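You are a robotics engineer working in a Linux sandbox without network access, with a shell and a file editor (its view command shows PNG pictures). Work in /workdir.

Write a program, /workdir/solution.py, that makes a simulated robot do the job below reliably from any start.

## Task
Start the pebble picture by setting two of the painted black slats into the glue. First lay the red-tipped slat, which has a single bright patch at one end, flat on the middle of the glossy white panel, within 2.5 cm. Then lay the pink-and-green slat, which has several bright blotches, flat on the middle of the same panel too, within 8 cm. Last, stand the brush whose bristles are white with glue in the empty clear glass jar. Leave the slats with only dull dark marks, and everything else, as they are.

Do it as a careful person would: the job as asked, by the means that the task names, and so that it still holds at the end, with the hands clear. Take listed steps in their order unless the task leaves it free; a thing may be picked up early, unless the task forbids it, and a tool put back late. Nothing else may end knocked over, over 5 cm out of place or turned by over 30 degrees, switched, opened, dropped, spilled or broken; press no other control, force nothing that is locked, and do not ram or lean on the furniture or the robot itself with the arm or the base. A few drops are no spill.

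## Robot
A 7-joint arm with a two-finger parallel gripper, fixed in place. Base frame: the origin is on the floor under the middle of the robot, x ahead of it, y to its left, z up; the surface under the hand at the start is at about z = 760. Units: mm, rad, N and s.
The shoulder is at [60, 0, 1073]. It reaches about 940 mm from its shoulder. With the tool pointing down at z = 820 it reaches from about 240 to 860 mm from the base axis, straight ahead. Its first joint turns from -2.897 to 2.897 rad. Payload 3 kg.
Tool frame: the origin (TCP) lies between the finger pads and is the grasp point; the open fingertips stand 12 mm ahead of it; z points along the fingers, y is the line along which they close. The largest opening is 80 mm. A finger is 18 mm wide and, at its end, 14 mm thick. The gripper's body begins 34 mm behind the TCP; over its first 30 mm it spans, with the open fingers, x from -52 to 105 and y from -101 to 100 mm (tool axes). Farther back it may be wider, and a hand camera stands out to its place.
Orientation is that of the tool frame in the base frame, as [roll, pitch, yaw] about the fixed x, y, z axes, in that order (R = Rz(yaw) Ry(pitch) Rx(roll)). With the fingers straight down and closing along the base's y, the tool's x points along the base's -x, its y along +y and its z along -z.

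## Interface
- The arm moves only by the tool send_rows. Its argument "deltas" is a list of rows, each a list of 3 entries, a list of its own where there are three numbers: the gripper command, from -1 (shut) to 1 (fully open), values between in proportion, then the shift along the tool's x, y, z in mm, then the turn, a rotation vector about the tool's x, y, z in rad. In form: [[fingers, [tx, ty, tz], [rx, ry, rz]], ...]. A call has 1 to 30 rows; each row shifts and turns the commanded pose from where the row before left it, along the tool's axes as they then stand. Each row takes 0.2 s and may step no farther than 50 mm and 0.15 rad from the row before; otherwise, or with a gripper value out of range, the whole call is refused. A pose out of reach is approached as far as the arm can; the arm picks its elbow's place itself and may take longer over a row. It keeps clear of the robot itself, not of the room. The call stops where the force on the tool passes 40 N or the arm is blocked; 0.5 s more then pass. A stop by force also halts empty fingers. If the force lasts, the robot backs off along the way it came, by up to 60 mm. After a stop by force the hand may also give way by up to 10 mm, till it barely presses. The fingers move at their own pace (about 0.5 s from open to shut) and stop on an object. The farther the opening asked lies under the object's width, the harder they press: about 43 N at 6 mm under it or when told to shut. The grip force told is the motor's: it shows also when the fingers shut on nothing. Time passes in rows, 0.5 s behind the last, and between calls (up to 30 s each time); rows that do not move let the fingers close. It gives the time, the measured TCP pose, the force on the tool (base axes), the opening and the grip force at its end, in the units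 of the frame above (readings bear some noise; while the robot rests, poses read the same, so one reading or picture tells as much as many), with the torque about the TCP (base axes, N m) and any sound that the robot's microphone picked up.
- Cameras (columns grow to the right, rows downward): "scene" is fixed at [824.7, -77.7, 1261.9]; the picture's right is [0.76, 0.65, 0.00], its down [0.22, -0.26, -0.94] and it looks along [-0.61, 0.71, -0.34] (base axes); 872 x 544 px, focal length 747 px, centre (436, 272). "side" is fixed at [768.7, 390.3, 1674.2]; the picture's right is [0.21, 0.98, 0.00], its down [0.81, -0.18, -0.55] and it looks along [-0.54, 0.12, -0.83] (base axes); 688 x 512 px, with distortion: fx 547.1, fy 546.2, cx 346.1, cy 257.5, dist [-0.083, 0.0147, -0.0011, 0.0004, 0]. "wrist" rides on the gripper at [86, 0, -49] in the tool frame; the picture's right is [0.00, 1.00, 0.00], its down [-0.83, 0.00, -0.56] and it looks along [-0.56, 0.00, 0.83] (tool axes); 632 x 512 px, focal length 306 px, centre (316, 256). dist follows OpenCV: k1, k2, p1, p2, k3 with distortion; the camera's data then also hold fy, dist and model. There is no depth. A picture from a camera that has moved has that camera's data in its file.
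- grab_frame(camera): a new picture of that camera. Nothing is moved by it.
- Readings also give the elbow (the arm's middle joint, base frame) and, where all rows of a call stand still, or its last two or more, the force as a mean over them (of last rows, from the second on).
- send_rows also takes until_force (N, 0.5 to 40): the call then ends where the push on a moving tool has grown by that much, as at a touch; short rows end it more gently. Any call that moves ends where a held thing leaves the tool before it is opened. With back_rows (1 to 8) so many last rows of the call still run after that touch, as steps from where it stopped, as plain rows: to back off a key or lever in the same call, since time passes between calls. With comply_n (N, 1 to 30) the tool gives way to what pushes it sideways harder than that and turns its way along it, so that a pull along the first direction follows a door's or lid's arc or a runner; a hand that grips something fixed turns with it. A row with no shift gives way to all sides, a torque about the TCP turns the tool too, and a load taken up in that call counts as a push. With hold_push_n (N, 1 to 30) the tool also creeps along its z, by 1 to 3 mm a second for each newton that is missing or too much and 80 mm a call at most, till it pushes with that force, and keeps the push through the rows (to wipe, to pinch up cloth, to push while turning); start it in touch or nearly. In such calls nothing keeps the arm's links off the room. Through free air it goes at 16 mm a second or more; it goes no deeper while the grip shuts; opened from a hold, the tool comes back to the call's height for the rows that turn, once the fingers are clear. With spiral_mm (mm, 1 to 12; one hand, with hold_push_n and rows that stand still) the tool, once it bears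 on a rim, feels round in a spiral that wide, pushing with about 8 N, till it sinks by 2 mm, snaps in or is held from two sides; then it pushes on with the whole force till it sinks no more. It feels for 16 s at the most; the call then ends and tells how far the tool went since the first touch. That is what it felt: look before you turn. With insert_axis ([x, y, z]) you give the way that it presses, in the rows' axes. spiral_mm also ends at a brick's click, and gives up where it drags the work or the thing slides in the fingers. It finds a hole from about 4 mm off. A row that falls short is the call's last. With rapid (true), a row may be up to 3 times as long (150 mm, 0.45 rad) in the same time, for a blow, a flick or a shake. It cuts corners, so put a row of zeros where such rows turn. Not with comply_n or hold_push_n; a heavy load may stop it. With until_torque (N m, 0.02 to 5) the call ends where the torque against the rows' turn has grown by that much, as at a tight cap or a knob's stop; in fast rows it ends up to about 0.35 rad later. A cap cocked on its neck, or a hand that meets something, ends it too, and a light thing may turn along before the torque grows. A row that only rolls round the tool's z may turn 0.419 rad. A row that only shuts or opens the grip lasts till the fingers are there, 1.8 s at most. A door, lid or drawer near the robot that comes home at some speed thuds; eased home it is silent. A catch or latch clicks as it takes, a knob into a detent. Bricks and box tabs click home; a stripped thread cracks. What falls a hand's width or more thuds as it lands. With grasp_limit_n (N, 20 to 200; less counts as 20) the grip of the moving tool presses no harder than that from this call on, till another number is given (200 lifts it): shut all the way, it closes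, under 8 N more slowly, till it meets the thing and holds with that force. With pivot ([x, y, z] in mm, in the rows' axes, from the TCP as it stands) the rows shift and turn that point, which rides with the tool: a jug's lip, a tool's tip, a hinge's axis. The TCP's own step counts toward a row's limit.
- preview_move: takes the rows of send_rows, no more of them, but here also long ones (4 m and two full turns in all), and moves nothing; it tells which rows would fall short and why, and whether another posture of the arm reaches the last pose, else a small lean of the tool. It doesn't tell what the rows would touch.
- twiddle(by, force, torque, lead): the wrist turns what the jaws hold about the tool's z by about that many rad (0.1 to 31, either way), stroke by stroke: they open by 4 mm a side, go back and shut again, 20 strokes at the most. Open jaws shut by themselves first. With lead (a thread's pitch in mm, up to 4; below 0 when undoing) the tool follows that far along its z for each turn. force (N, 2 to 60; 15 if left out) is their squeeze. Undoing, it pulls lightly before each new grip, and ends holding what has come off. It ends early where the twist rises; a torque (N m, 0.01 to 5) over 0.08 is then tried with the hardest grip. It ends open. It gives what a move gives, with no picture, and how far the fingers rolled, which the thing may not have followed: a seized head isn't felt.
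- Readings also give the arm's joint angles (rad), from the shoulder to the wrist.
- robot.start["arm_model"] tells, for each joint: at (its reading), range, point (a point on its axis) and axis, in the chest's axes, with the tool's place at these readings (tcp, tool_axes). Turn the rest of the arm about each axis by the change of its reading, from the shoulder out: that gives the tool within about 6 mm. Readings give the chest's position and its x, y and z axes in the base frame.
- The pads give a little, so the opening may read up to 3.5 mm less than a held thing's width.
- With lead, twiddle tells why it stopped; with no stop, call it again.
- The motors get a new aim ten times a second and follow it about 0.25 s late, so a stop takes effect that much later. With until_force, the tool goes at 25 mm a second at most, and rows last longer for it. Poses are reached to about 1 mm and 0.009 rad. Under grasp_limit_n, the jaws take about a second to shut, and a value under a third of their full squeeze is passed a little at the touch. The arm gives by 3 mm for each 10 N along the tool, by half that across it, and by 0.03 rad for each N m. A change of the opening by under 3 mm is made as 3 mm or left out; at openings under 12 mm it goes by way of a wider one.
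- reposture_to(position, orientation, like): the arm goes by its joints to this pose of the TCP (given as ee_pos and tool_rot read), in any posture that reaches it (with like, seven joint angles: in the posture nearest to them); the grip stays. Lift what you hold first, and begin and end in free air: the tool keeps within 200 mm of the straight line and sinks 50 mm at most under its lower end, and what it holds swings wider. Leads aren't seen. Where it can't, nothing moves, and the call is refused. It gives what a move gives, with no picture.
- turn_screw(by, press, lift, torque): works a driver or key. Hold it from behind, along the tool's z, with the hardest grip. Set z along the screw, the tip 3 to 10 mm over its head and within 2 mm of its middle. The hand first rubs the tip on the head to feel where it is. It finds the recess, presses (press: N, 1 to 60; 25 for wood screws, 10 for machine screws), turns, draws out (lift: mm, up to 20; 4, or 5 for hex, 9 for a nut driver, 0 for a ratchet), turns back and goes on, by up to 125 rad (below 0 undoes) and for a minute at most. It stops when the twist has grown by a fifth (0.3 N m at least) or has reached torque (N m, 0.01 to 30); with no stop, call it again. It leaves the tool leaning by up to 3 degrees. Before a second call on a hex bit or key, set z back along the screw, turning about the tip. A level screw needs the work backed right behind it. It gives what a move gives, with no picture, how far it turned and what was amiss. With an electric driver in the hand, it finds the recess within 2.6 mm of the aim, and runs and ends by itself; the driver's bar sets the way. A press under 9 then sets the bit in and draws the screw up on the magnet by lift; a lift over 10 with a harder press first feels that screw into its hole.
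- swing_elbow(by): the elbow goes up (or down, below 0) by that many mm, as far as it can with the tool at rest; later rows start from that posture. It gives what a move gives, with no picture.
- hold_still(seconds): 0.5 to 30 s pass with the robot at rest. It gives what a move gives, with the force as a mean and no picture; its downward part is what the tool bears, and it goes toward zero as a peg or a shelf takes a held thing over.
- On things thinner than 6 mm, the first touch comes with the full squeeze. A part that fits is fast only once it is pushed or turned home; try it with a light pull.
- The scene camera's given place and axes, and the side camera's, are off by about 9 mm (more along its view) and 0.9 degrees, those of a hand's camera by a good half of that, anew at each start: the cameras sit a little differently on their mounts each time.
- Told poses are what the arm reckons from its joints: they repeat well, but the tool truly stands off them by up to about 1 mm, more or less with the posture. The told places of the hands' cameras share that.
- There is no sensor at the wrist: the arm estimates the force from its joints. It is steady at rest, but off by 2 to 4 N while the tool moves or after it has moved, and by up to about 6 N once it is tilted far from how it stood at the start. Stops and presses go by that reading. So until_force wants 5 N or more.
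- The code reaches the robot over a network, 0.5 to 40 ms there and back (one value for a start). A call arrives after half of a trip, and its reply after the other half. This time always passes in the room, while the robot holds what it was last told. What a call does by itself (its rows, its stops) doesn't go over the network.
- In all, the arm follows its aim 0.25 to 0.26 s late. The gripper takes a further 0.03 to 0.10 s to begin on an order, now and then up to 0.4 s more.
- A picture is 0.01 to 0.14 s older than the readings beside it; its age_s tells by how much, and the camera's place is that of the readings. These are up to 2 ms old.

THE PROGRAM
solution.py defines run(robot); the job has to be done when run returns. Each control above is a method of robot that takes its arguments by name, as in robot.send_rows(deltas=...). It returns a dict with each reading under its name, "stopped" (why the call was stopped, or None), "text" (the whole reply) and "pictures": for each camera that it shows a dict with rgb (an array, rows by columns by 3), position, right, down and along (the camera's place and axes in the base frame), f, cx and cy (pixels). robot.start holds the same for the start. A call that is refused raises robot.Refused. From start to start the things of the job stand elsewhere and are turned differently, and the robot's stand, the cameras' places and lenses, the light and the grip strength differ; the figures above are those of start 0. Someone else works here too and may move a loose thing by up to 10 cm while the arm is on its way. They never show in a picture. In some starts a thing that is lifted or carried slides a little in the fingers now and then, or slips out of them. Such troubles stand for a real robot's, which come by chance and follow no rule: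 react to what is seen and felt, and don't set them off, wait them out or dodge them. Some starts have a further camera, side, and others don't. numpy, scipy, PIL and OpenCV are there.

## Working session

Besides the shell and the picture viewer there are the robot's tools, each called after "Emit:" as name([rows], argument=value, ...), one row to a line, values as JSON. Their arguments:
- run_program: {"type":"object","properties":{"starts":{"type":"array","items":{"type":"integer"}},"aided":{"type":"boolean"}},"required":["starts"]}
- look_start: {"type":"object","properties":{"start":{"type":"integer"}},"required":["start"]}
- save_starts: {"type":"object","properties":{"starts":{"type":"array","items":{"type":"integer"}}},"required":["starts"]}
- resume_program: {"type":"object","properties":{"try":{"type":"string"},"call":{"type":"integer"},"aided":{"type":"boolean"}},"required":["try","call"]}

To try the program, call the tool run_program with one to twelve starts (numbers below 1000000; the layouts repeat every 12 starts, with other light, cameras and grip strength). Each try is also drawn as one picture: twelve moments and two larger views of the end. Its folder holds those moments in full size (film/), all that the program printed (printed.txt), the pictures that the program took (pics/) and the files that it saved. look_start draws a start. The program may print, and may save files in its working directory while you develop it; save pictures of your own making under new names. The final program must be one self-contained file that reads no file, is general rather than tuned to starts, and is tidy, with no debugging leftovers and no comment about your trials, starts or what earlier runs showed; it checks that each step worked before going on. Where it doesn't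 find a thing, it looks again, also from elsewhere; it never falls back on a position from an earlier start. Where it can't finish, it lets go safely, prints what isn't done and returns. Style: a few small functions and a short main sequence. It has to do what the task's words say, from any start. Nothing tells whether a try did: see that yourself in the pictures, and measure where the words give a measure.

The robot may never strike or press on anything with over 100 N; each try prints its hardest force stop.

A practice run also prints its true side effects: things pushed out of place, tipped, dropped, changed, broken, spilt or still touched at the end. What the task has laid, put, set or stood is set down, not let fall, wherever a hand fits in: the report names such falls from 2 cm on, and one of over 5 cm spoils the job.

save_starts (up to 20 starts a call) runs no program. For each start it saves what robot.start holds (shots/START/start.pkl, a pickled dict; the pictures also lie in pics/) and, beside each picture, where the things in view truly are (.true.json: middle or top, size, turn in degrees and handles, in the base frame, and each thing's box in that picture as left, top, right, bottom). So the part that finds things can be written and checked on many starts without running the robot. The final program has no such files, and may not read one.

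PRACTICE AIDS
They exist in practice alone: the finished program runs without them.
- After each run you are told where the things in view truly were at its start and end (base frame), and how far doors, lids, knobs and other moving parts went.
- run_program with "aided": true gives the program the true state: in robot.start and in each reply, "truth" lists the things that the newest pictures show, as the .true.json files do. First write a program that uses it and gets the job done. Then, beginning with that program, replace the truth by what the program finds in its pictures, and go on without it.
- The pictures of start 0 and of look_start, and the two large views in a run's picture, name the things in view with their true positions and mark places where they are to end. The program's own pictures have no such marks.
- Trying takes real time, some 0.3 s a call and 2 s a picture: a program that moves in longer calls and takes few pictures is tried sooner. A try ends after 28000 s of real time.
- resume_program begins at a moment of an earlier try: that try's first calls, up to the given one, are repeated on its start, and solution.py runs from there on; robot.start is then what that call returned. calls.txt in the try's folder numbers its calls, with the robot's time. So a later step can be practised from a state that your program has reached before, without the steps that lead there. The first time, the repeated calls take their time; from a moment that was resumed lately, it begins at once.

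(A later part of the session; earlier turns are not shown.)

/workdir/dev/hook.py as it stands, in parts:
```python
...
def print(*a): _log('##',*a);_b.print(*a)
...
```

View /tmp/b.png

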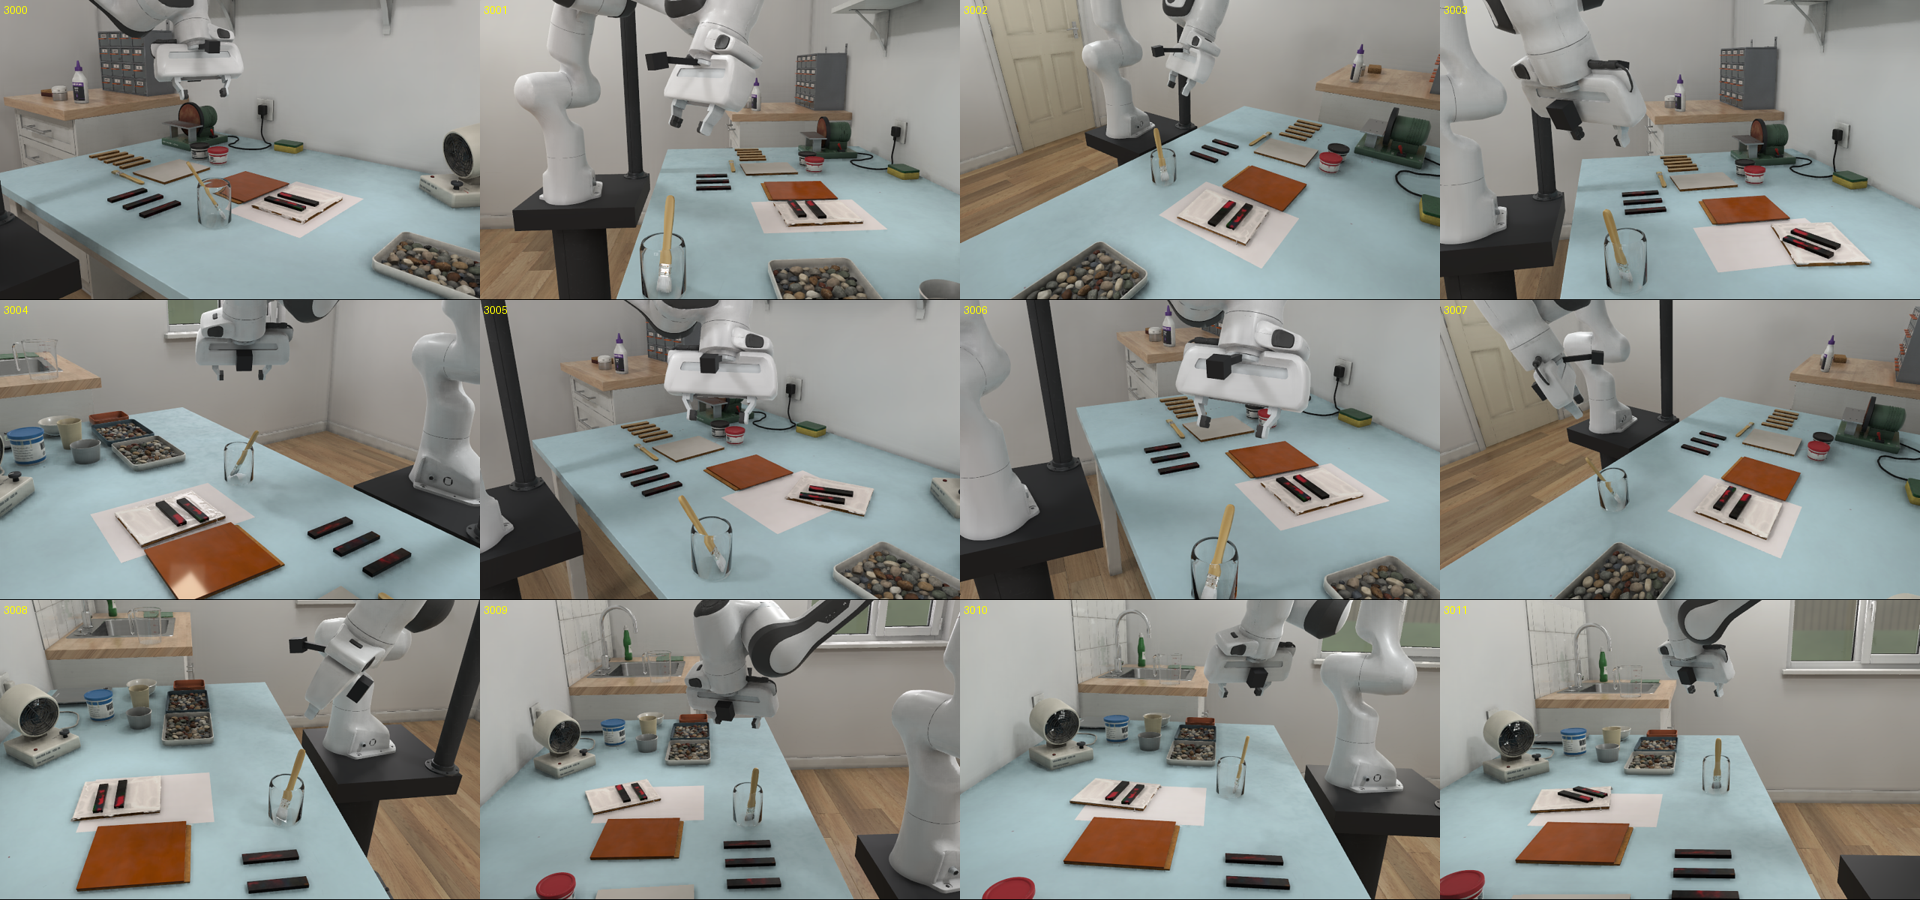

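View /tmp/a.png

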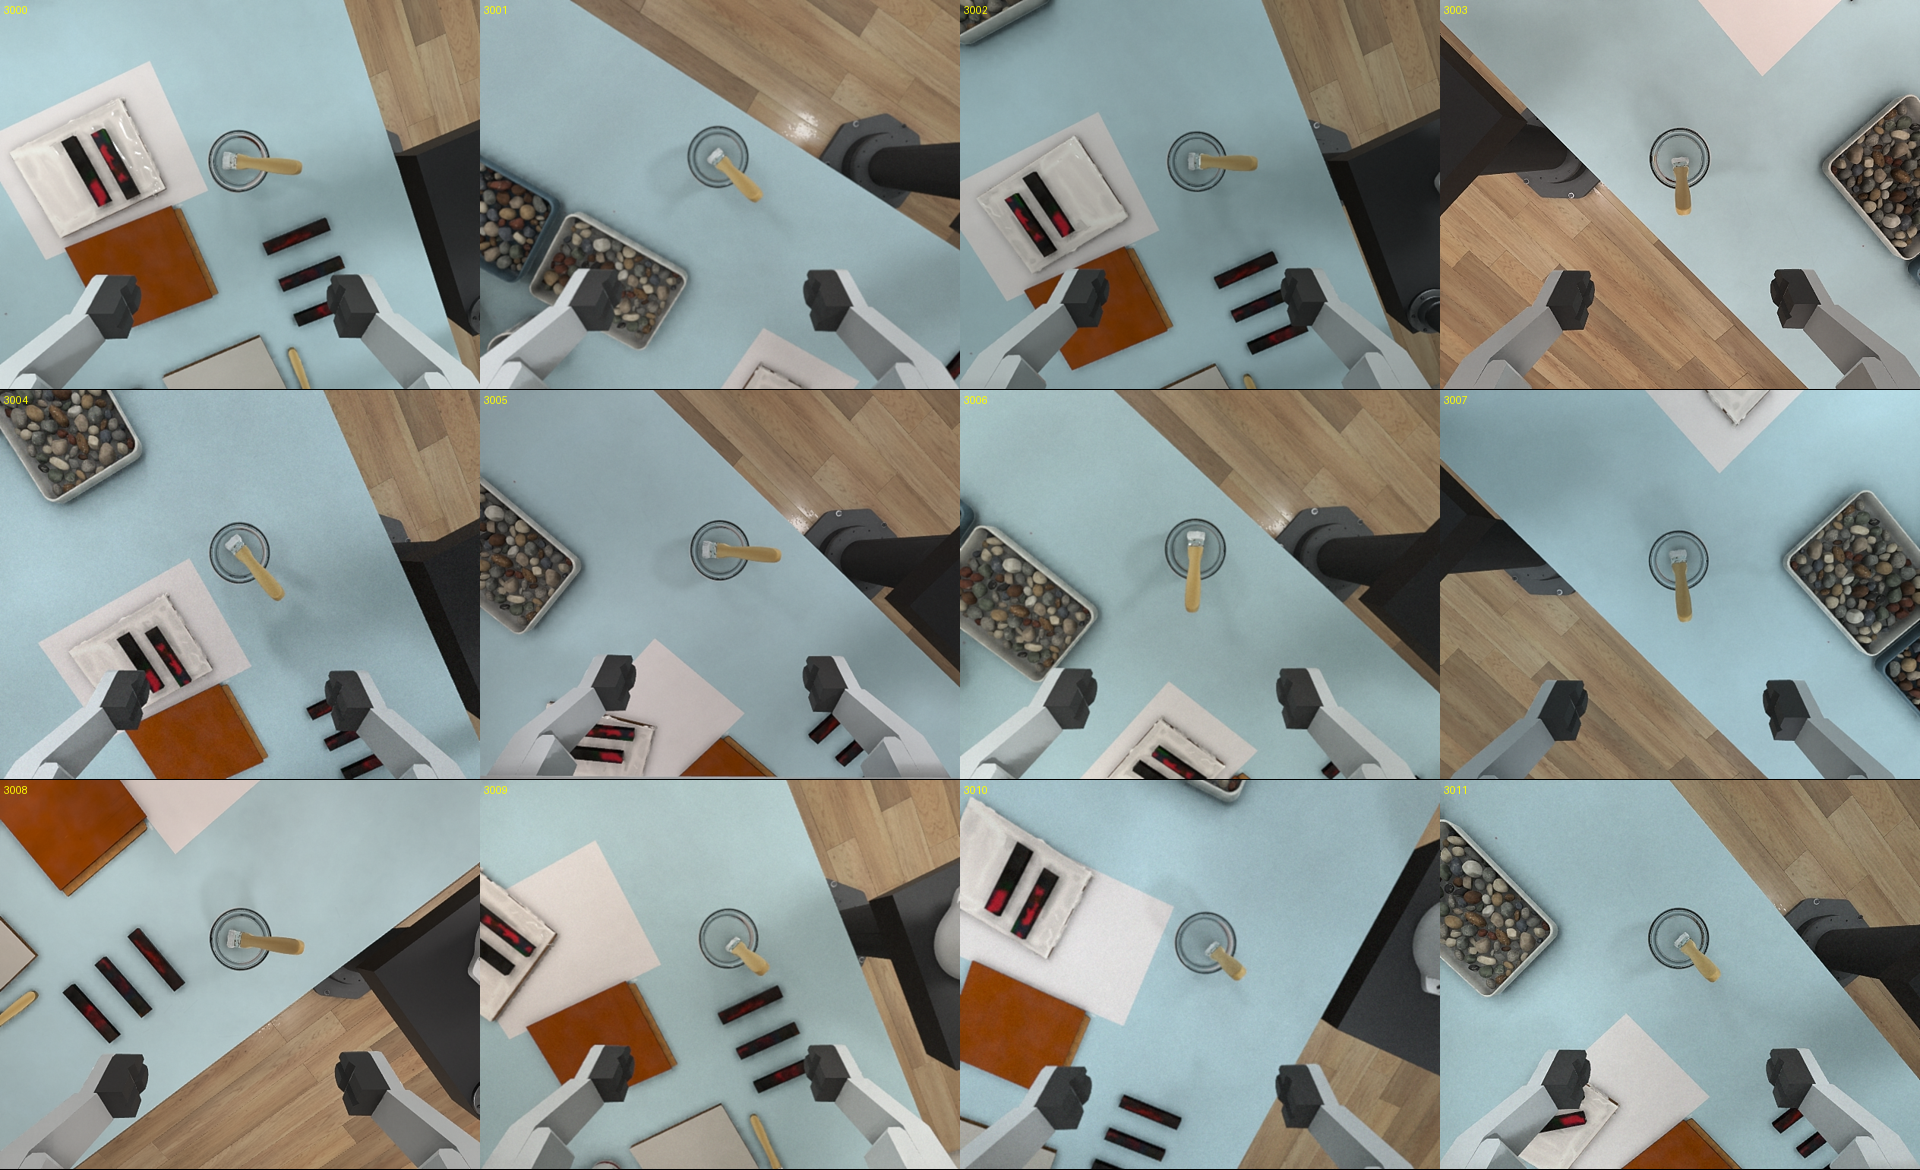

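Emit:
run_program(starts=[3012,3013,3014,3015,3016,3017,3018,3019,3020,3021,3022,3023])

```text
start 3012: the program ran to its end; ended at 238 s after 141 calls; force stops 0; side effects: none; picture: runs/040_start3012/film.png
truly, at the start (base frame, mm): red-tipped slat middle [232.0, 727.0, 772.0], turned -2.0 degrees; glued panel top [346.0, 707.0, 768.0], turned 2.0 degrees; pink-and-green slat middle [149.0, 756.0, 772.0], turned 68.0 degrees; glue brush middle [530.0, 668.0, 764.0], turned -141.0 degrees; rinsing jar middle [268.0, 488.0, 807.0], turned -120.0 degrees; red-blotched slat middle [-20.0, 450.0, 764.0], turned 0.0 degrees; blue-dabbed slat middle [50.0, 450.0, 764.0], turned 0.0 degrees; red-streaked slat middle [120.0, 450.0, 764.0], turned 0.0 degrees; paint brush middle [-149.0, 535.0, 764.0], turned 178.0 degrees; bare panel middle [-100.0, 665.0, 764.0], turned 2.0 degrees
truly, at the end (base frame, mm): red-tipped slat middle [345.0, 701.0, 772.0], turned -88.0 degrees; glued panel top [345.0, 707.0, 768.0], turned 1.0 degrees; pink-and-green slat middle [337.0, 655.0, 772.0], turned 92.0 degrees; glue brush middle [259.0, 473.0, 838.0], turned 61.0 degrees; rinsing jar middle [268.0, 488.0, 807.0], turned -120.0 degrees; red-streaked slat middle [120.0, 450.0, 764.0], turned 0.0 degrees; blue-dabbed slat middle [50.0, 450.0, 764.0], turned 0.0 degrees; painted board middle [164.0, 705.0, 764.0], turned -1.0 degrees; glued panel middle [342.0, 707.0, 764.0], turned 1.0 degrees; paper sheet middle [350.0, 700.0, 760.0], its own corners [[245.0, 552.0, 760.0], [455.0, 551.0, 761.0], [455.0, 848.0, 761.0], [245.0, 849.0, 760.0]], 100% lying open; red-blotched slat middle [-20.0, 450.0, 764.0], turned 0.0 degrees
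Both slats lie in the glue and the brush stands in the jar.

start 3013: the program ran to its end; ended at 176 s after 103 calls; force stops 0; side effects: none; picture: runs/040_start3013/film.png
truly, at the start (base frame, mm): red-tipped slat middle [157.0, 753.0, 772.0], turned -2.0 degrees; glued panel top [296.0, 707.0, 768.0], turned 2.0 degrees; pink-and-green slat middle [88.0, 732.0, 772.0], turned 0.0 degrees; glue brush middle [436.0, 791.0, 764.0], turned -106.0 degrees; rinsing jar middle [628.0, 340.0, 807.0], turned 68.0 degrees
truly, at the end (base frame, mm): red-tipped slat middle [296.0, 710.0, 772.0], turned -89.0 degrees; glued panel top [296.0, 709.0, 768.0], turned 2.0 degrees; pink-and-green slat middle [285.0, 664.0, 772.0], turned -88.0 degrees; glue brush middle [613.0, 343.0, 836.0], turned -12.0 degrees; rinsing jar middle [628.0, 340.0, 807.0], turned 68.0 degrees; veined round pebble middle [590.0, 541.0, 767.0], turned 156.0 degrees; round pebble middle [606.0, 550.0, 769.0], turned 61.0 degrees; speckled round pebble middle [623.0, 550.0, 767.0], turned -52.0 degrees; small long pebble middle [578.0, 550.0, 766.0], turned -76.0 degrees; small veined round pebble middle [637.0, 549.0, 767.0], turned 10.0 degrees; chipped pebble middle [590.0, 556.0, 768.0], turned -159.0 degrees; round pebble middle [674.0, 545.0, 770.0], turned -145.0 degrees; speckled round pebble middle [655.0, 550.0, 767.0], turned -123.0 degrees; speckled long pebble middle [629.0, 562.0, 766.0], turned 124.0 degrees; speckled round pebble middle [644.0, 565.0, 770.0], turned -73.0 degrees; small veined angular pebble middle [580.0, 565.0, 767.0], turned 112.0 degrees
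truly, parts that move: blower dial turns from 0 (shut) to 100 (open) degrees: -0 at the start, -0 to -0 on the way, -0 at the end
Both slats lie in the glue and the brush stands in the jar.

start 3014: the program ran to its end; ended at 126 s after 76 calls; force stops 0; side effects: none; picture: runs/040_start3014/film.png
truly, at the start (base frame, mm): red-tipped slat middle [161.0, 754.0, 772.0], turned -2.0 degrees; glued panel top [303.0, 686.0, 768.0], turned -174.0 degrees; pink-and-green slat middle [117.0, 728.0, 772.0], turned 178.0 degrees; glue brush middle [492.0, 630.0, 764.0], turned 56.0 degrees; rinsing jar middle [270.0, 446.0, 807.0], turned 0.0 degrees; red-streaked slat middle [70.0, 450.0, 764.0], turned 0.0 degrees
truly, at the end (base frame, mm): red-tipped slat middle [306.0, 691.0, 772.0], turned -85.0 degrees; glued panel top [304.0, 687.0, 768.0], turned -174.0 degrees; pink-and-green slat middle [298.0, 643.0, 772.0], turned 95.0 degrees; glue brush middle [263.0, 432.0, 836.0], turned 64.0 degrees; rinsing jar middle [270.0, 446.0, 807.0], turned 0.0 degrees; red-streaked slat middle [70.0, 450.0, 764.0], turned 0.0 degrees; blue-dabbed slat middle [0.0, 450.0, 764.0], turned 0.0 degrees; glued panel middle [307.0, 687.0, 764.0], turned -174.0 degrees; paper sheet middle [300.0, 700.0, 760.0], its own corners [[195.0, 552.0, 760.0], [405.0, 552.0, 761.0], [405.0, 849.0, 761.0], [195.0, 849.0, 760.0]], 100% lying open; painted board middle [114.0, 705.0, 764.0], turned -1.0 degrees; red-blotched slat middle [-70.0, 450.0, 764.0], turned 0.0 degrees
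Both slats lie in the glue and the brush stands in the jar.

start 3015: the program ran to its end; ended at 155 s after 101 calls; force stops 0; side effects: none; picture: runs/040_start3015/film.png
truly, at the start (base frame, mm): red-tipped slat middle [144.0, 760.0, 772.0], turned -2.0 degrees; glued panel top [334.0, 798.0, 768.0], turned -99.0 degrees; pink-and-green slat middle [64.0, 737.0, 772.0], turned 36.0 degrees; glue brush middle [240.0, 521.0, 764.0], turned -152.0 degrees; rinsing jar middle [410.0, 377.0, 807.0], turned -78.0 degrees; veined round pebble middle [590.0, 541.0, 767.0], turned 156.0 degrees; small veined angular pebble middle [580.0, 565.0, 767.0], turned 112.0 degrees; chipped pebble middle [590.0, 556.0, 768.0], turned -159.0 degrees; paper sheet middle [300.0, 700.0, 760.0], its own corners [[195.0, 552.0, 760.0], [405.0, 552.0, 761.0], [405.0, 848.0, 760.0], [195.0, 848.0, 760.0]], 100% lying open; large angular pebble middle [591.0, 579.0, 771.0], turned -46.0 degrees; round pebble middle [606.0, 550.0, 769.0], turned 61.0 degrees; red-streaked slat middle [70.0, 450.0, 764.0], turned 0.0 degrees; long pebble middle [580.0, 602.0, 767.0], turned 104.0 degrees; small veined round pebble middle [614.0, 540.0, 766.0], turned 23.0 degrees; long pebble middle [579.0, 618.0, 766.0], turned -66.0 degrees; veined angular pebble middle [614.0, 569.0, 767.0], turned 130.0 degrees
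truly, at the end (base frame, mm): red-tipped slat middle [332.0, 798.0, 772.0], turned -60.0 degrees; glued panel top [334.0, 799.0, 768.0], turned -99.0 degrees; pink-and-green slat middle [364.0, 761.0, 772.0], turned -61.0 degrees; glue brush middle [430.0, 363.0, 844.0], turned 139.0 degrees; rinsing jar middle [410.0, 377.0, 807.0], turned -78.0 degrees; veined round pebble middle [590.0, 541.0, 767.0], turned 156.0 degrees; chipped pebble middle [590.0, 556.0, 768.0], turned -159.0 degrees; round pebble middle [606.0, 550.0, 769.0], turned 61.0 degrees; small veined round pebble middle [614.0, 540.0, 766.0], turned 23.0 degrees; small veined angular pebble middle [580.0, 565.0, 767.0], turned 112.0 degrees; speckled round pebble middle [623.0, 550.0, 767.0], turned -52.0 degrees; large angular pebble middle [591.0, 579.0, 771.0], turned -46.0 degrees; small chipped pebble middle [645.0, 540.0, 766.0], turned -26.0 degrees; veined angular pebble middle [614.0, 569.0, 767.0], turned 130.0 degrees; small veined round pebble middle [637.0, 549.0, 767.0], turned 10.0 degrees; speckled long pebble middle [629.0, 562.0, 766.0], turned 124.0 degrees
truly, parts that move: blower dial turns from 0 (shut) to 100 (open) degrees: -0 at the start, -0 to -0 on the way, -0 at the end
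Setback with the glue brush: it slipped out of the fingers.
Both slats lie in the glue and the brush stands in the jar.

start 3016: the program ran to its end; ended at 181 s after 109 calls; force stops 0; side effects: none; picture: runs/040_start3016/film.png
truly, at the start (base frame, mm): red-tipped slat middle [114.0, 718.0, 772.0], turned -2.0 degrees; glued panel top [246.0, 707.0, 768.0], turned 2.0 degrees; pink-and-green slat middle [27.0, 727.0, 772.0], turned 5.0 degrees; glue brush middle [436.0, 778.0, 764.0], turned -167.0 degrees; rinsing jar middle [324.0, 477.0, 807.0], turned 7.0 degrees; paint brush middle [-249.0, 535.0, 764.0], turned 178.0 degrees; red-blotched slat middle [-120.0, 450.0, 764.0], turned 0.0 degrees; bare panel middle [-200.0, 665.0, 764.0], turned 2.0 degrees; blue-dabbed slat middle [-50.0, 450.0, 764.0], turned 0.0 degrees; unpainted slat middle [-350.0, 630.0, 764.0], turned 1.0 degrees; red-streaked slat middle [20.0, 450.0, 764.0], turned 0.0 degrees; unpainted slat middle [-398.0, 636.0, 764.0], turned 0.0 degrees; lid middle [-160.0, 830.0, 806.0], turned 0.0 degrees; lid middle [-250.0, 830.0, 806.0], turned 0.0 degrees; unpainted slat middle [-446.0, 630.0, 764.0], turned 3.0 degrees; red paint pot middle [-160.0, 830.0, 784.0], turned 0.0 degrees
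truly, at the end (base frame, mm): red-tipped slat middle [241.0, 710.0, 772.0], turned -90.0 degrees; glued panel top [245.0, 708.0, 768.0], turned 1.0 degrees; pink-and-green slat middle [240.0, 663.0, 772.0], turned -90.0 degrees; glue brush middle [308.0, 473.0, 837.0], turned 12.0 degrees; rinsing jar middle [324.0, 477.0, 807.0], turned 7.0 degrees; paper sheet middle [250.0, 700.0, 760.0], its own corners [[145.0, 552.0, 760.0], [355.0, 552.0, 761.0], [355.0, 849.0, 761.0], [145.0, 849.0, 760.0]], 100% lying open; glued panel middle [242.0, 708.0, 764.0], turned 1.0 degrees; small veined angular pebble middle [530.0, 565.0, 767.0], turned 112.0 degrees; red-streaked slat middle [20.0, 450.0, 764.0], turned 0.0 degrees; veined round pebble middle [540.0, 541.0, 767.0], turned 156.0 degrees; chipped pebble middle [540.0, 556.0, 768.0], turned -159.0 degrees; large angular pebble middle [541.0, 579.0, 771.0], turned -46.0 degrees; long pebble middle [530.0, 602.0, 767.0], turned 104.0 degrees; long pebble middle [529.0, 618.0, 766.0], turned -66.0 degrees; round pebble middle [556.0, 550.0, 769.0], turned 61.0 degrees; small round pebble middle [530.0, 639.0, 767.0], turned -47.0 degrees
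truly, parts that move: blower dial turns from 0 (shut) to 100 (open) degrees: -0 at the start, -0 to -0 on the way, -0 at the end
Both slats lie in the glue and the brush stands in the jar.

start 3017: the program ran to its end; ended at 165 s after 104 calls; force stops 0; side effects: none; picture: runs/040_start3017/film.png
truly, at the start (base frame, mm): red-tipped slat middle [225.0, 700.0, 772.0], turned -2.0 degrees; glued panel top [400.0, 789.0, 768.0], turned -63.0 degrees; pink-and-green slat middle [137.0, 716.0, 772.0], turned -71.0 degrees; glue brush middle [486.0, 563.0, 764.0], turned 64.0 degrees; rinsing jar middle [472.0, 367.0, 807.0], turned 179.0 degrees
truly, at the end (base frame, mm): red-tipped slat middle [402.0, 787.0, 772.0], turned -53.0 degrees; glued panel top [401.0, 790.0, 768.0], turned -63.0 degrees; pink-and-green slat middle [354.0, 809.0, 772.0], turned -52.0 degrees; glue brush middle [459.0, 357.0, 836.0], turned 36.0 degrees; rinsing jar middle [472.0, 367.0, 807.0], turned 179.0 degrees; veined round pebble middle [640.0, 541.0, 767.0], turned 156.0 degrees; chipped pebble middle [640.0, 556.0, 768.0], turned -159.0 degrees; small veined round pebble middle [664.0, 540.0, 766.0], turned 23.0 degrees; round pebble middle [656.0, 550.0, 769.0], turned 61.0 degrees; small veined angular pebble middle [630.0, 565.0, 767.0], turned 112.0 degrees; speckled round pebble middle [673.0, 550.0, 767.0], turned -52.0 degrees; large angular pebble middle [641.0, 579.0, 771.0], turned -46.0 degrees; small veined round pebble middle [687.0, 549.0, 767.0], turned 10.0 degrees; veined angular pebble middle [664.0, 569.0, 767.0], turned 130.0 degrees; speckled long pebble middle [679.0, 562.0, 766.0], turned 124.0 degrees; speckled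 round pebble middle [705.0, 550.0, 767.0], turned -123.0 degrees
truly, parts that move: blower dial turns from 0 (shut) to 100 (open) degrees: -0 at the start, -0 to -0 on the way, -0 at the end; blower fan turns from 0 (shut) to 360 (open) degrees: -0 at the start, -0 to -0 on the way, -0 at the end
Setback with the glue brush: it slipped out of the fingers.
Both slats lie in the glue and the brush stands in the jar.

start 3018: the program ran to its end; ended at 127 s after 81 calls; force stops 0; side effects: none; picture: runs/040_start3018/film.png
truly, at the start (base frame, mm): red-tipped slat middle [109.0, 702.0, 772.0], turned -2.0 degrees; glued panel top [246.0, 707.0, 768.0], turned 2.0 degrees; pink-and-green slat middle [30.0, 704.0, 772.0], turned 59.0 degrees; glue brush middle [368.0, 519.0, 764.0], turned -30.0 degrees; rinsing jar middle [468.0, 352.0, 807.0], turned 106.0 degrees
truly, at the end (base frame, mm): red-tipped slat middle [243.0, 709.0, 772.0], turned -88.0 degrees; glued panel top [246.0, 709.0, 768.0], turned 2.0 degrees; pink-and-green slat middle [238.0, 660.0, 772.0], turned 92.0 degrees; glue brush middle [458.0, 367.0, 838.0], turned -52.0 degrees; rinsing jar middle [468.0, 352.0, 807.0], turned 106.0 degrees; veined round pebble middle [540.0, 541.0, 767.0], turned 156.0 degrees; small long pebble middle [528.0, 550.0, 766.0], turned -76.0 degrees; chipped pebble middle [540.0, 556.0, 768.0], turned -159.0 degrees; round pebble middle [556.0, 550.0, 769.0], turned 61.0 degrees; small veined angular pebble middle [530.0, 565.0, 767.0], turned 112.0 degrees; speckled round pebble middle [573.0, 550.0, 767.0], turned -52.0 degrees; large angular pebble middle [541.0, 579.0, 771.0], turned -46.0 degrees; veined angular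 pebble middle [564.0, 569.0, 767.0], turned 130.0 degrees; small veined round pebble middle [587.0, 549.0, 767.0], turned 10.0 degrees; speckled long pebble middle [579.0, 562.0, 766.0], turned 124.0 degrees; long pebble middle [530.0, 602.0, 767.0], turned 104.0 degrees
Both slats lie in the glue and the brush stands in the jar.

start 3019: the program ran to its end; ended at 150 s after 89 calls; force stops 0; side effects: none; picture: runs/040_start3019/film.png
truly, at the start (base frame, mm): red-tipped slat middle [138.0, 738.0, 772.0], turned -2.0 degrees; glued panel top [296.0, 707.0, 768.0], turned 2.0 degrees; pink-and-green slat middle [88.0, 732.0, 772.0], turned 0.0 degrees; glue brush middle [464.0, 621.0, 764.0], turned 146.0 degrees; rinsing jar middle [457.0, 417.0, 807.0], turned 32.0 degrees; red-streaked slat middle [70.0, 450.0, 764.0], turned 0.0 degrees; blue-dabbed slat middle [0.0, 450.0, 764.0], turned 0.0 degrees; red-blotched slat middle [-70.0, 450.0, 764.0], turned 0.0 degrees; painted board middle [114.0, 705.0, 764.0], turned -1.0 degrees; paint brush middle [-199.0, 535.0, 764.0], turned 178.0 degrees; bare panel middle [-150.0, 665.0, 764.0], turned 2.0 degrees
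truly, at the end (base frame, mm): red-tipped slat middle [296.0, 707.0, 772.0], turned -89.0 degrees; glued panel top [296.0, 709.0, 768.0], turned 2.0 degrees; pink-and-green slat middle [284.0, 661.0, 772.0], turned -89.0 degrees; glue brush middle [469.0, 407.0, 836.0], turned 142.0 degrees; rinsing jar middle [457.0, 417.0, 807.0], turned 32.0 degrees; veined round pebble middle [590.0, 541.0, 767.0], turned 156.0 degrees; small long pebble middle [578.0, 550.0, 766.0], turned -76.0 degrees; chipped pebble middle [590.0, 556.0, 768.0], turned -159.0 degrees; round pebble middle [606.0, 550.0, 769.0], turned 61.0 degrees; small veined round pebble middle [614.0, 540.0, 766.0], turned 23.0 degrees; small veined angular pebble middle [580.0, 565.0, 767.0], turned 112.0 degrees; speckled round pebble middle [623.0, 550.0, 767.0], turned -52.0 degrees; large angular pebble middle [591.0, 579.0, 771.0], turned -46.0 degrees; small chipped pebble middle [645.0, 540.0, 766.0], turned -26.0 degrees; small veined round pebble middle [637.0, 549.0, 767.0], turned 10.0 degrees; veined angular pebble middle [614.0, 569.0, 767.0], turned 130.0 degrees
Both slats lie in the glue and the brush stands in the jar.

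start 3020: the program ran to its end; ended at 124 s after 83 calls; force stops 0; side effects: none; picture: runs/040_start3020/film.png
truly, at the start (base frame, mm): red-tipped slat middle [682.0, 379.0, 772.0], turned -92.0 degrees; glued panel top [721.0, 237.0, 768.0], turned 92.0 degrees; pink-and-green slat middle [698.0, 450.0, 772.0], turned 132.0 degrees; glue brush middle [662.0, 109.0, 764.0], turned -5.0 degrees; rinsing jar middle [343.0, 358.0, 807.0], turned 86.0 degrees; small long pebble middle [500.0, -28.0, 766.0], turned -166.0 degrees; veined round pebble middle [491.0, -40.0, 767.0], turned 66.0 degrees; small veined angular pebble middle [515.0, -30.0, 767.0], turned 22.0 degrees; chipped pebble middle [506.0, -40.0, 768.0], turned 111.0 degrees; round pebble middle [500.0, -56.0, 769.0], turned -29.0 degrees; large angular pebble middle [529.0, -41.0, 771.0], turned -136.0 degrees; small veined round pebble middle [490.0, -64.0, 766.0], turned -67.0 degrees; veined angular pebble middle [519.0, -64.0, 767.0], turned 40.0 degrees; speckled round pebble middle [500.0, -73.0, 767.0], turned -142.0 degrees; long pebble middle [552.0, -30.0, 767.0], turned 14.0 degrees; angular pebble middle [547.0, -50.0, 768.0], turned 112.0 degrees
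truly, at the end (base frame, mm): red-tipped slat middle [720.0, 233.0, 772.0], turned -178.0 degrees; glued panel top [723.0, 240.0, 768.0], turned 93.0 degrees; pink-and-green slat middle [764.0, 242.0, 772.0], turned -178.0 degrees; glue brush middle [327.0, 340.0, 844.0], turned 47.0 degrees; rinsing jar middle [343.0, 358.0, 807.0], turned 86.0 degrees; red-streaked slat middle [400.0, 480.0, 764.0], turned -90.0 degrees; blue-dabbed slat middle [400.0, 550.0, 764.0], turned -90.0 degrees; red-blotched slat middle [400.0, 620.0, 764.0], turned -90.0 degrees
truly, parts that move: blower dial turns from 0 (shut) to 100 (open) degrees: -0 at the start, -0 to -0 on the way, -0 at the end; blower fan turns from 0 (shut) to 360 (open) degrees: -0 at the start, -0 to -0 on the way, -0 at the end
Both slats lie in the glue and the brush stands in the jar.

start 3021: the program ran to its end; ended at 131 s after 80 calls; force stops 0; side effects: none; picture: runs/040_start3021/film.png
truly, at the start (base frame, mm): red-tipped slat middle [751.0, -151.0, 772.0], turned -92.0 degrees; glued panel top [792.0, -341.0, 768.0], turned -67.0 degrees; pink-and-green slat middle [723.0, -51.0, 772.0], turned -80.0 degrees; glue brush middle [547.0, -297.0, 764.0], turned 104.0 degrees; rinsing jar middle [437.0, -187.0, 807.0], turned -66.0 degrees; red-streaked slat middle [450.0, -70.0, 764.0], turned -90.0 degrees
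truly, at the end (base frame, mm): red-tipped slat middle [793.0, -341.0, 772.0], turned 23.0 degrees; glued panel top [793.0, -342.0, 768.0], turned -67.0 degrees; pink-and-green slat middle [745.0, -350.0, 772.0], turned -157.0 degrees; glue brush middle [432.0, -171.0, 837.0], turned -73.0 degrees; rinsing jar middle [437.0, -187.0, 807.0], turned -66.0 degrees; red-streaked slat middle [450.0, -70.0, 764.0], turned -90.0 degrees; blue-dabbed slat middle [450.0, 0.0, 764.0], turned -90.0 degrees; red-blotched slat middle [450.0, 70.0, 764.0], turned -90.0 degrees; painted board middle [706.0, -114.0, 764.0], turned -91.0 degrees; paper sheet middle [700.0, -300.0, 760.0], its own corners [[552.0, -195.0, 760.0], [552.0, -405.0, 761.0], [849.0, -405.0, 760.0], [849.0, -195.0, 760.0]], 100% lying open; bare panel middle [665.0, 150.0, 764.0], turned -88.0 degrees
truly, parts that move: blower dial turns from 0 (shut) to 100 (open) degrees: -0 at the start, -0 to -0 on the way, -0 at the end; blower fan turns from 0 (shut) to 360 (open) degrees: -0 at the start, -0 to -0 on the way, -0 at the end
Both slats lie in the glue and the brush stands in the jar.

start 3022: the program ran to its end; ended at 132 s after 83 calls; force stops 0; side effects: none; picture: runs/040_start3022/film.png
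truly, at the start (base frame, mm): red-tipped slat middle [707.0, 364.0, 772.0], turned -92.0 degrees; glued panel top [734.0, 213.0, 768.0], turned -97.0 degrees; pink-and-green slat middle [654.0, 477.0, 772.0], turned 177.0 degrees; glue brush middle [749.0, 22.0, 764.0], turned -40.0 degrees; rinsing jar middle [437.0, 175.0, 807.0], turned 119.0 degrees; red-streaked slat middle [400.0, 480.0, 764.0], turned -90.0 degrees
truly, at the end (base frame, mm): red-tipped slat middle [732.0, 214.0, 772.0], turned 172.0 degrees; glued panel top [736.0, 215.0, 768.0], turned -97.0 degrees; pink-and-green slat middle [686.0, 228.0, 772.0], turned 172.0 degrees; glue brush middle [422.0, 181.0, 836.0], turned -22.0 degrees; rinsing jar middle [437.0, 175.0, 807.0], turned 119.0 degrees; paper sheet middle [651.0, 251.0, 760.0], its own corners [[502.0, 355.0, 760.0], [502.0, 145.0, 761.0], [799.0, 146.0, 760.0], [799.0, 356.0, 760.0]], 100% lying open; red-streaked slat middle [400.0, 480.0, 764.0], turned -90.0 degrees; small veined angular pebble middle [515.0, -30.0, 767.0], turned 22.0 degrees; veined round pebble middle [491.0, -40.0, 767.0], turned 66.0 degrees; chipped pebble middle [506.0, -40.0, 768.0], turned 111.0 degrees; large angular pebble middle [529.0, -41.0, 771.0], turned -136.0 degrees; round pebble middle [500.0, -56.0, 769.0], turned -29.0 degrees; angular pebble middle [547.0, -50.0, 768.0], turned 112.0 degrees; speckled chipped pebble middle [563.0, -43.0, 768.0], turned 171.0 degrees; veined angular pebble middle [519.0, -64.0, 767.0], turned 40.0 degrees; long pebble middle [580.0, -38.0, 767.0], turned 101.0 degrees
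truly, parts that move: blower dial turns from 0 (shut) to 100 (open) degrees: -0 at the start, -0 to -0 on the way, -0 at the end; blower fan turns from 0 (shut) to 360 (open) degrees: -0 at the start, -0 to -0 on the way, -0 at the end
Both slats lie in the glue and the brush stands in the jar.

start 3023: the program ran to its end; ended at 147 s after 93 calls; force stops 0; side effects: none; picture: runs/040_start3023/film.png
truly, at the start (base frame, mm): red-tipped slat middle [195.0, 803.0, 772.0], turned -2.0 degrees; glued panel top [402.0, 834.0, 768.0], turned 10.0 degrees; pink-and-green slat middle [138.0, 782.0, 772.0], turned 0.0 degrees; glue brush middle [441.0, 609.0, 764.0], turned 13.0 degrees; rinsing jar middle [485.0, 454.0, 807.0], turned -90.0 degrees
truly, at the end (base frame, mm): red-tipped slat middle [397.0, 832.0, 772.0], turned -30.0 degrees; glued panel top [402.0, 835.0, 768.0], turned 10.0 degrees; pink-and-green slat middle [433.0, 800.0, 772.0], turned -30.0 degrees; glue brush middle [466.0, 454.0, 839.0], turned 0.0 degrees; rinsing jar middle [485.0, 454.0, 807.0], turned -90.0 degrees; small long pebble middle [628.0, 600.0, 766.0], turned -76.0 degrees; veined round pebble middle [640.0, 591.0, 767.0], turned 156.0 degrees; small veined angular pebble middle [630.0, 615.0, 767.0], turned 112.0 degrees; chipped pebble middle [640.0, 606.0, 768.0], turned -159.0 degrees; round pebble middle [656.0, 600.0, 769.0], turned 61.0 degrees; large angular pebble middle [641.0, 629.0, 771.0], turned -46.0 degrees; small veined round pebble middle [664.0, 590.0, 766.0], turned 23.0 degrees; long pebble middle [630.0, 652.0, 767.0], turned 104.0 degrees; veined angular pebble middle [664.0, 619.0, 767.0], turned 130.0 degrees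; speckled round pebble middle [673.0, 600.0, 767.0], turned -52.0 degrees; long pebble middle [629.0, 668.0, 766.0], turned -66.0 degrees
Setback with the pink-and-green slat: the fingers missed it.
Both slats lie in the glue and the brush stands in the jar.
```

```bash
cd /workdir; python - <<'E'
from PIL import Image, ImageDraw
import glob,numpy as np
W=Image.new('RGB',(4*440,3*275))
for i in range(12):
    n=3012+i
    f=sorted(glob.glob(f'runs/040_start{n}/film/*.png'))[-1]
    im=Image.open(f).convert('RGB').resize((440,275));ImageDraw.Draw(im).text((4,4),str(n),fill=(255,255,0))
    W.paste(im,((i%4)*440,(i//4)*275))
W.save('/tmp/b.png')
D=[((345,701),(345,707),(337,655)),((296,710),(296,709),(285,664)),((306,691),(304,687),(298,643)),((332,798),(334,799),(364,761)),((241,710),(245,708),(240,663)),((402,787),(401,790),(354,809)),((243,709),(246,709),(238,660)),((296,707),(296,709),(284,661)),((720,233),(723,240),(764,242)),((793,-341),(793,-342),(745,-350)),((732,214),(736,215),(686,228)),((397,832),(402,835),(433,800))]
print([(int(round(np.hypot(*np.subtract(r,p)))),int(round(np.hypot(*np.subtract(k,p))))) for r,p,k in D])
E
md5sum solution.py dev/sol.py runs/039_start3000/solution.py runs/040_start3023/solution.py; grep -n -i "open(\|truth\|pickle\|start [0-9]\|trial\|debug" solution.py; grep -c slipped runs/0{39,40}*/printed.txt | grep -v ":0"; grep -c missed runs/0{39,40}*/printed.txt | grep -v ":0"
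```

```text
[(6, 53), (1, 46), (4, 44), (2, 48), (4, 45), (3, 51), (3, 50), (2, 49), (8, 41), (1, 49), (4, 52), (6, 47)]
c41710465b031b012a6da12644038bef  solution.py
c41710465b031b012a6da12644038bef  dev/sol.py
c41710465b031b012a6da12644038bef  runs/039_start3000/solution.py
c41710465b031b012a6da12644038bef  runs/040_start3023/solution.py
runs/039_start3001/printed.txt:4
runs/039_start3002/printed.txt:2
runs/039_start3003/printed.txt:2
runs/039_start3009/printed.txt:1
runs/039_start3010/printed.txt:1
runs/039_start3011/printed.txt:1
runs/040_start3015/printed.txt:1
runs/040_start3017/printed.txt:1
runs/039_start3010/printed.txt:1
runs/040_start3023/printed.txt:1
```

View /tmp/b.png

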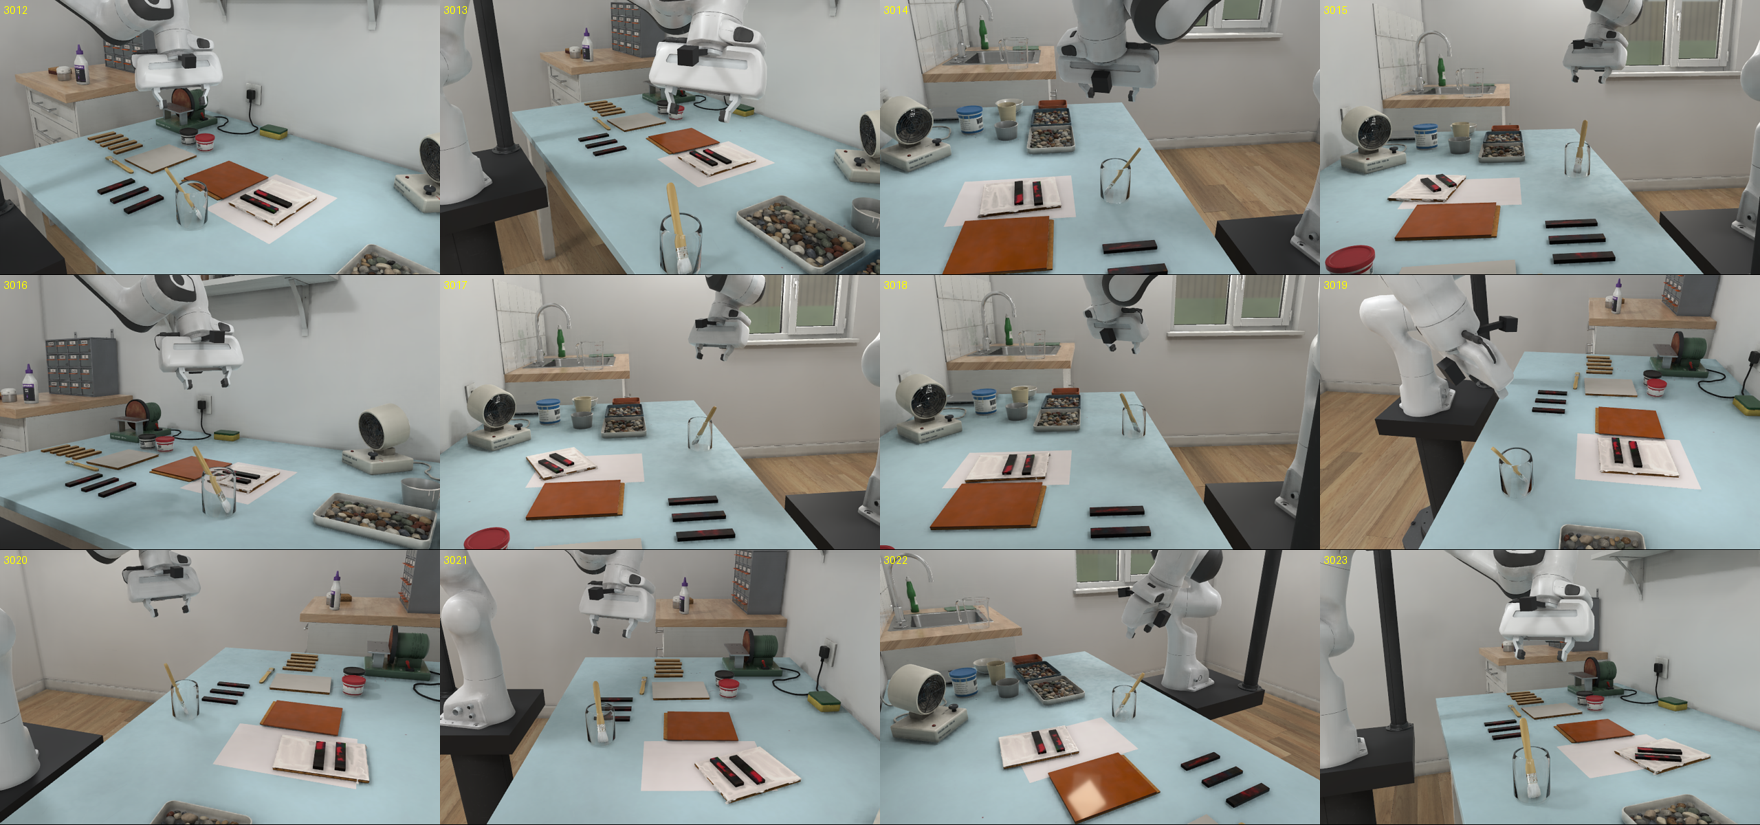

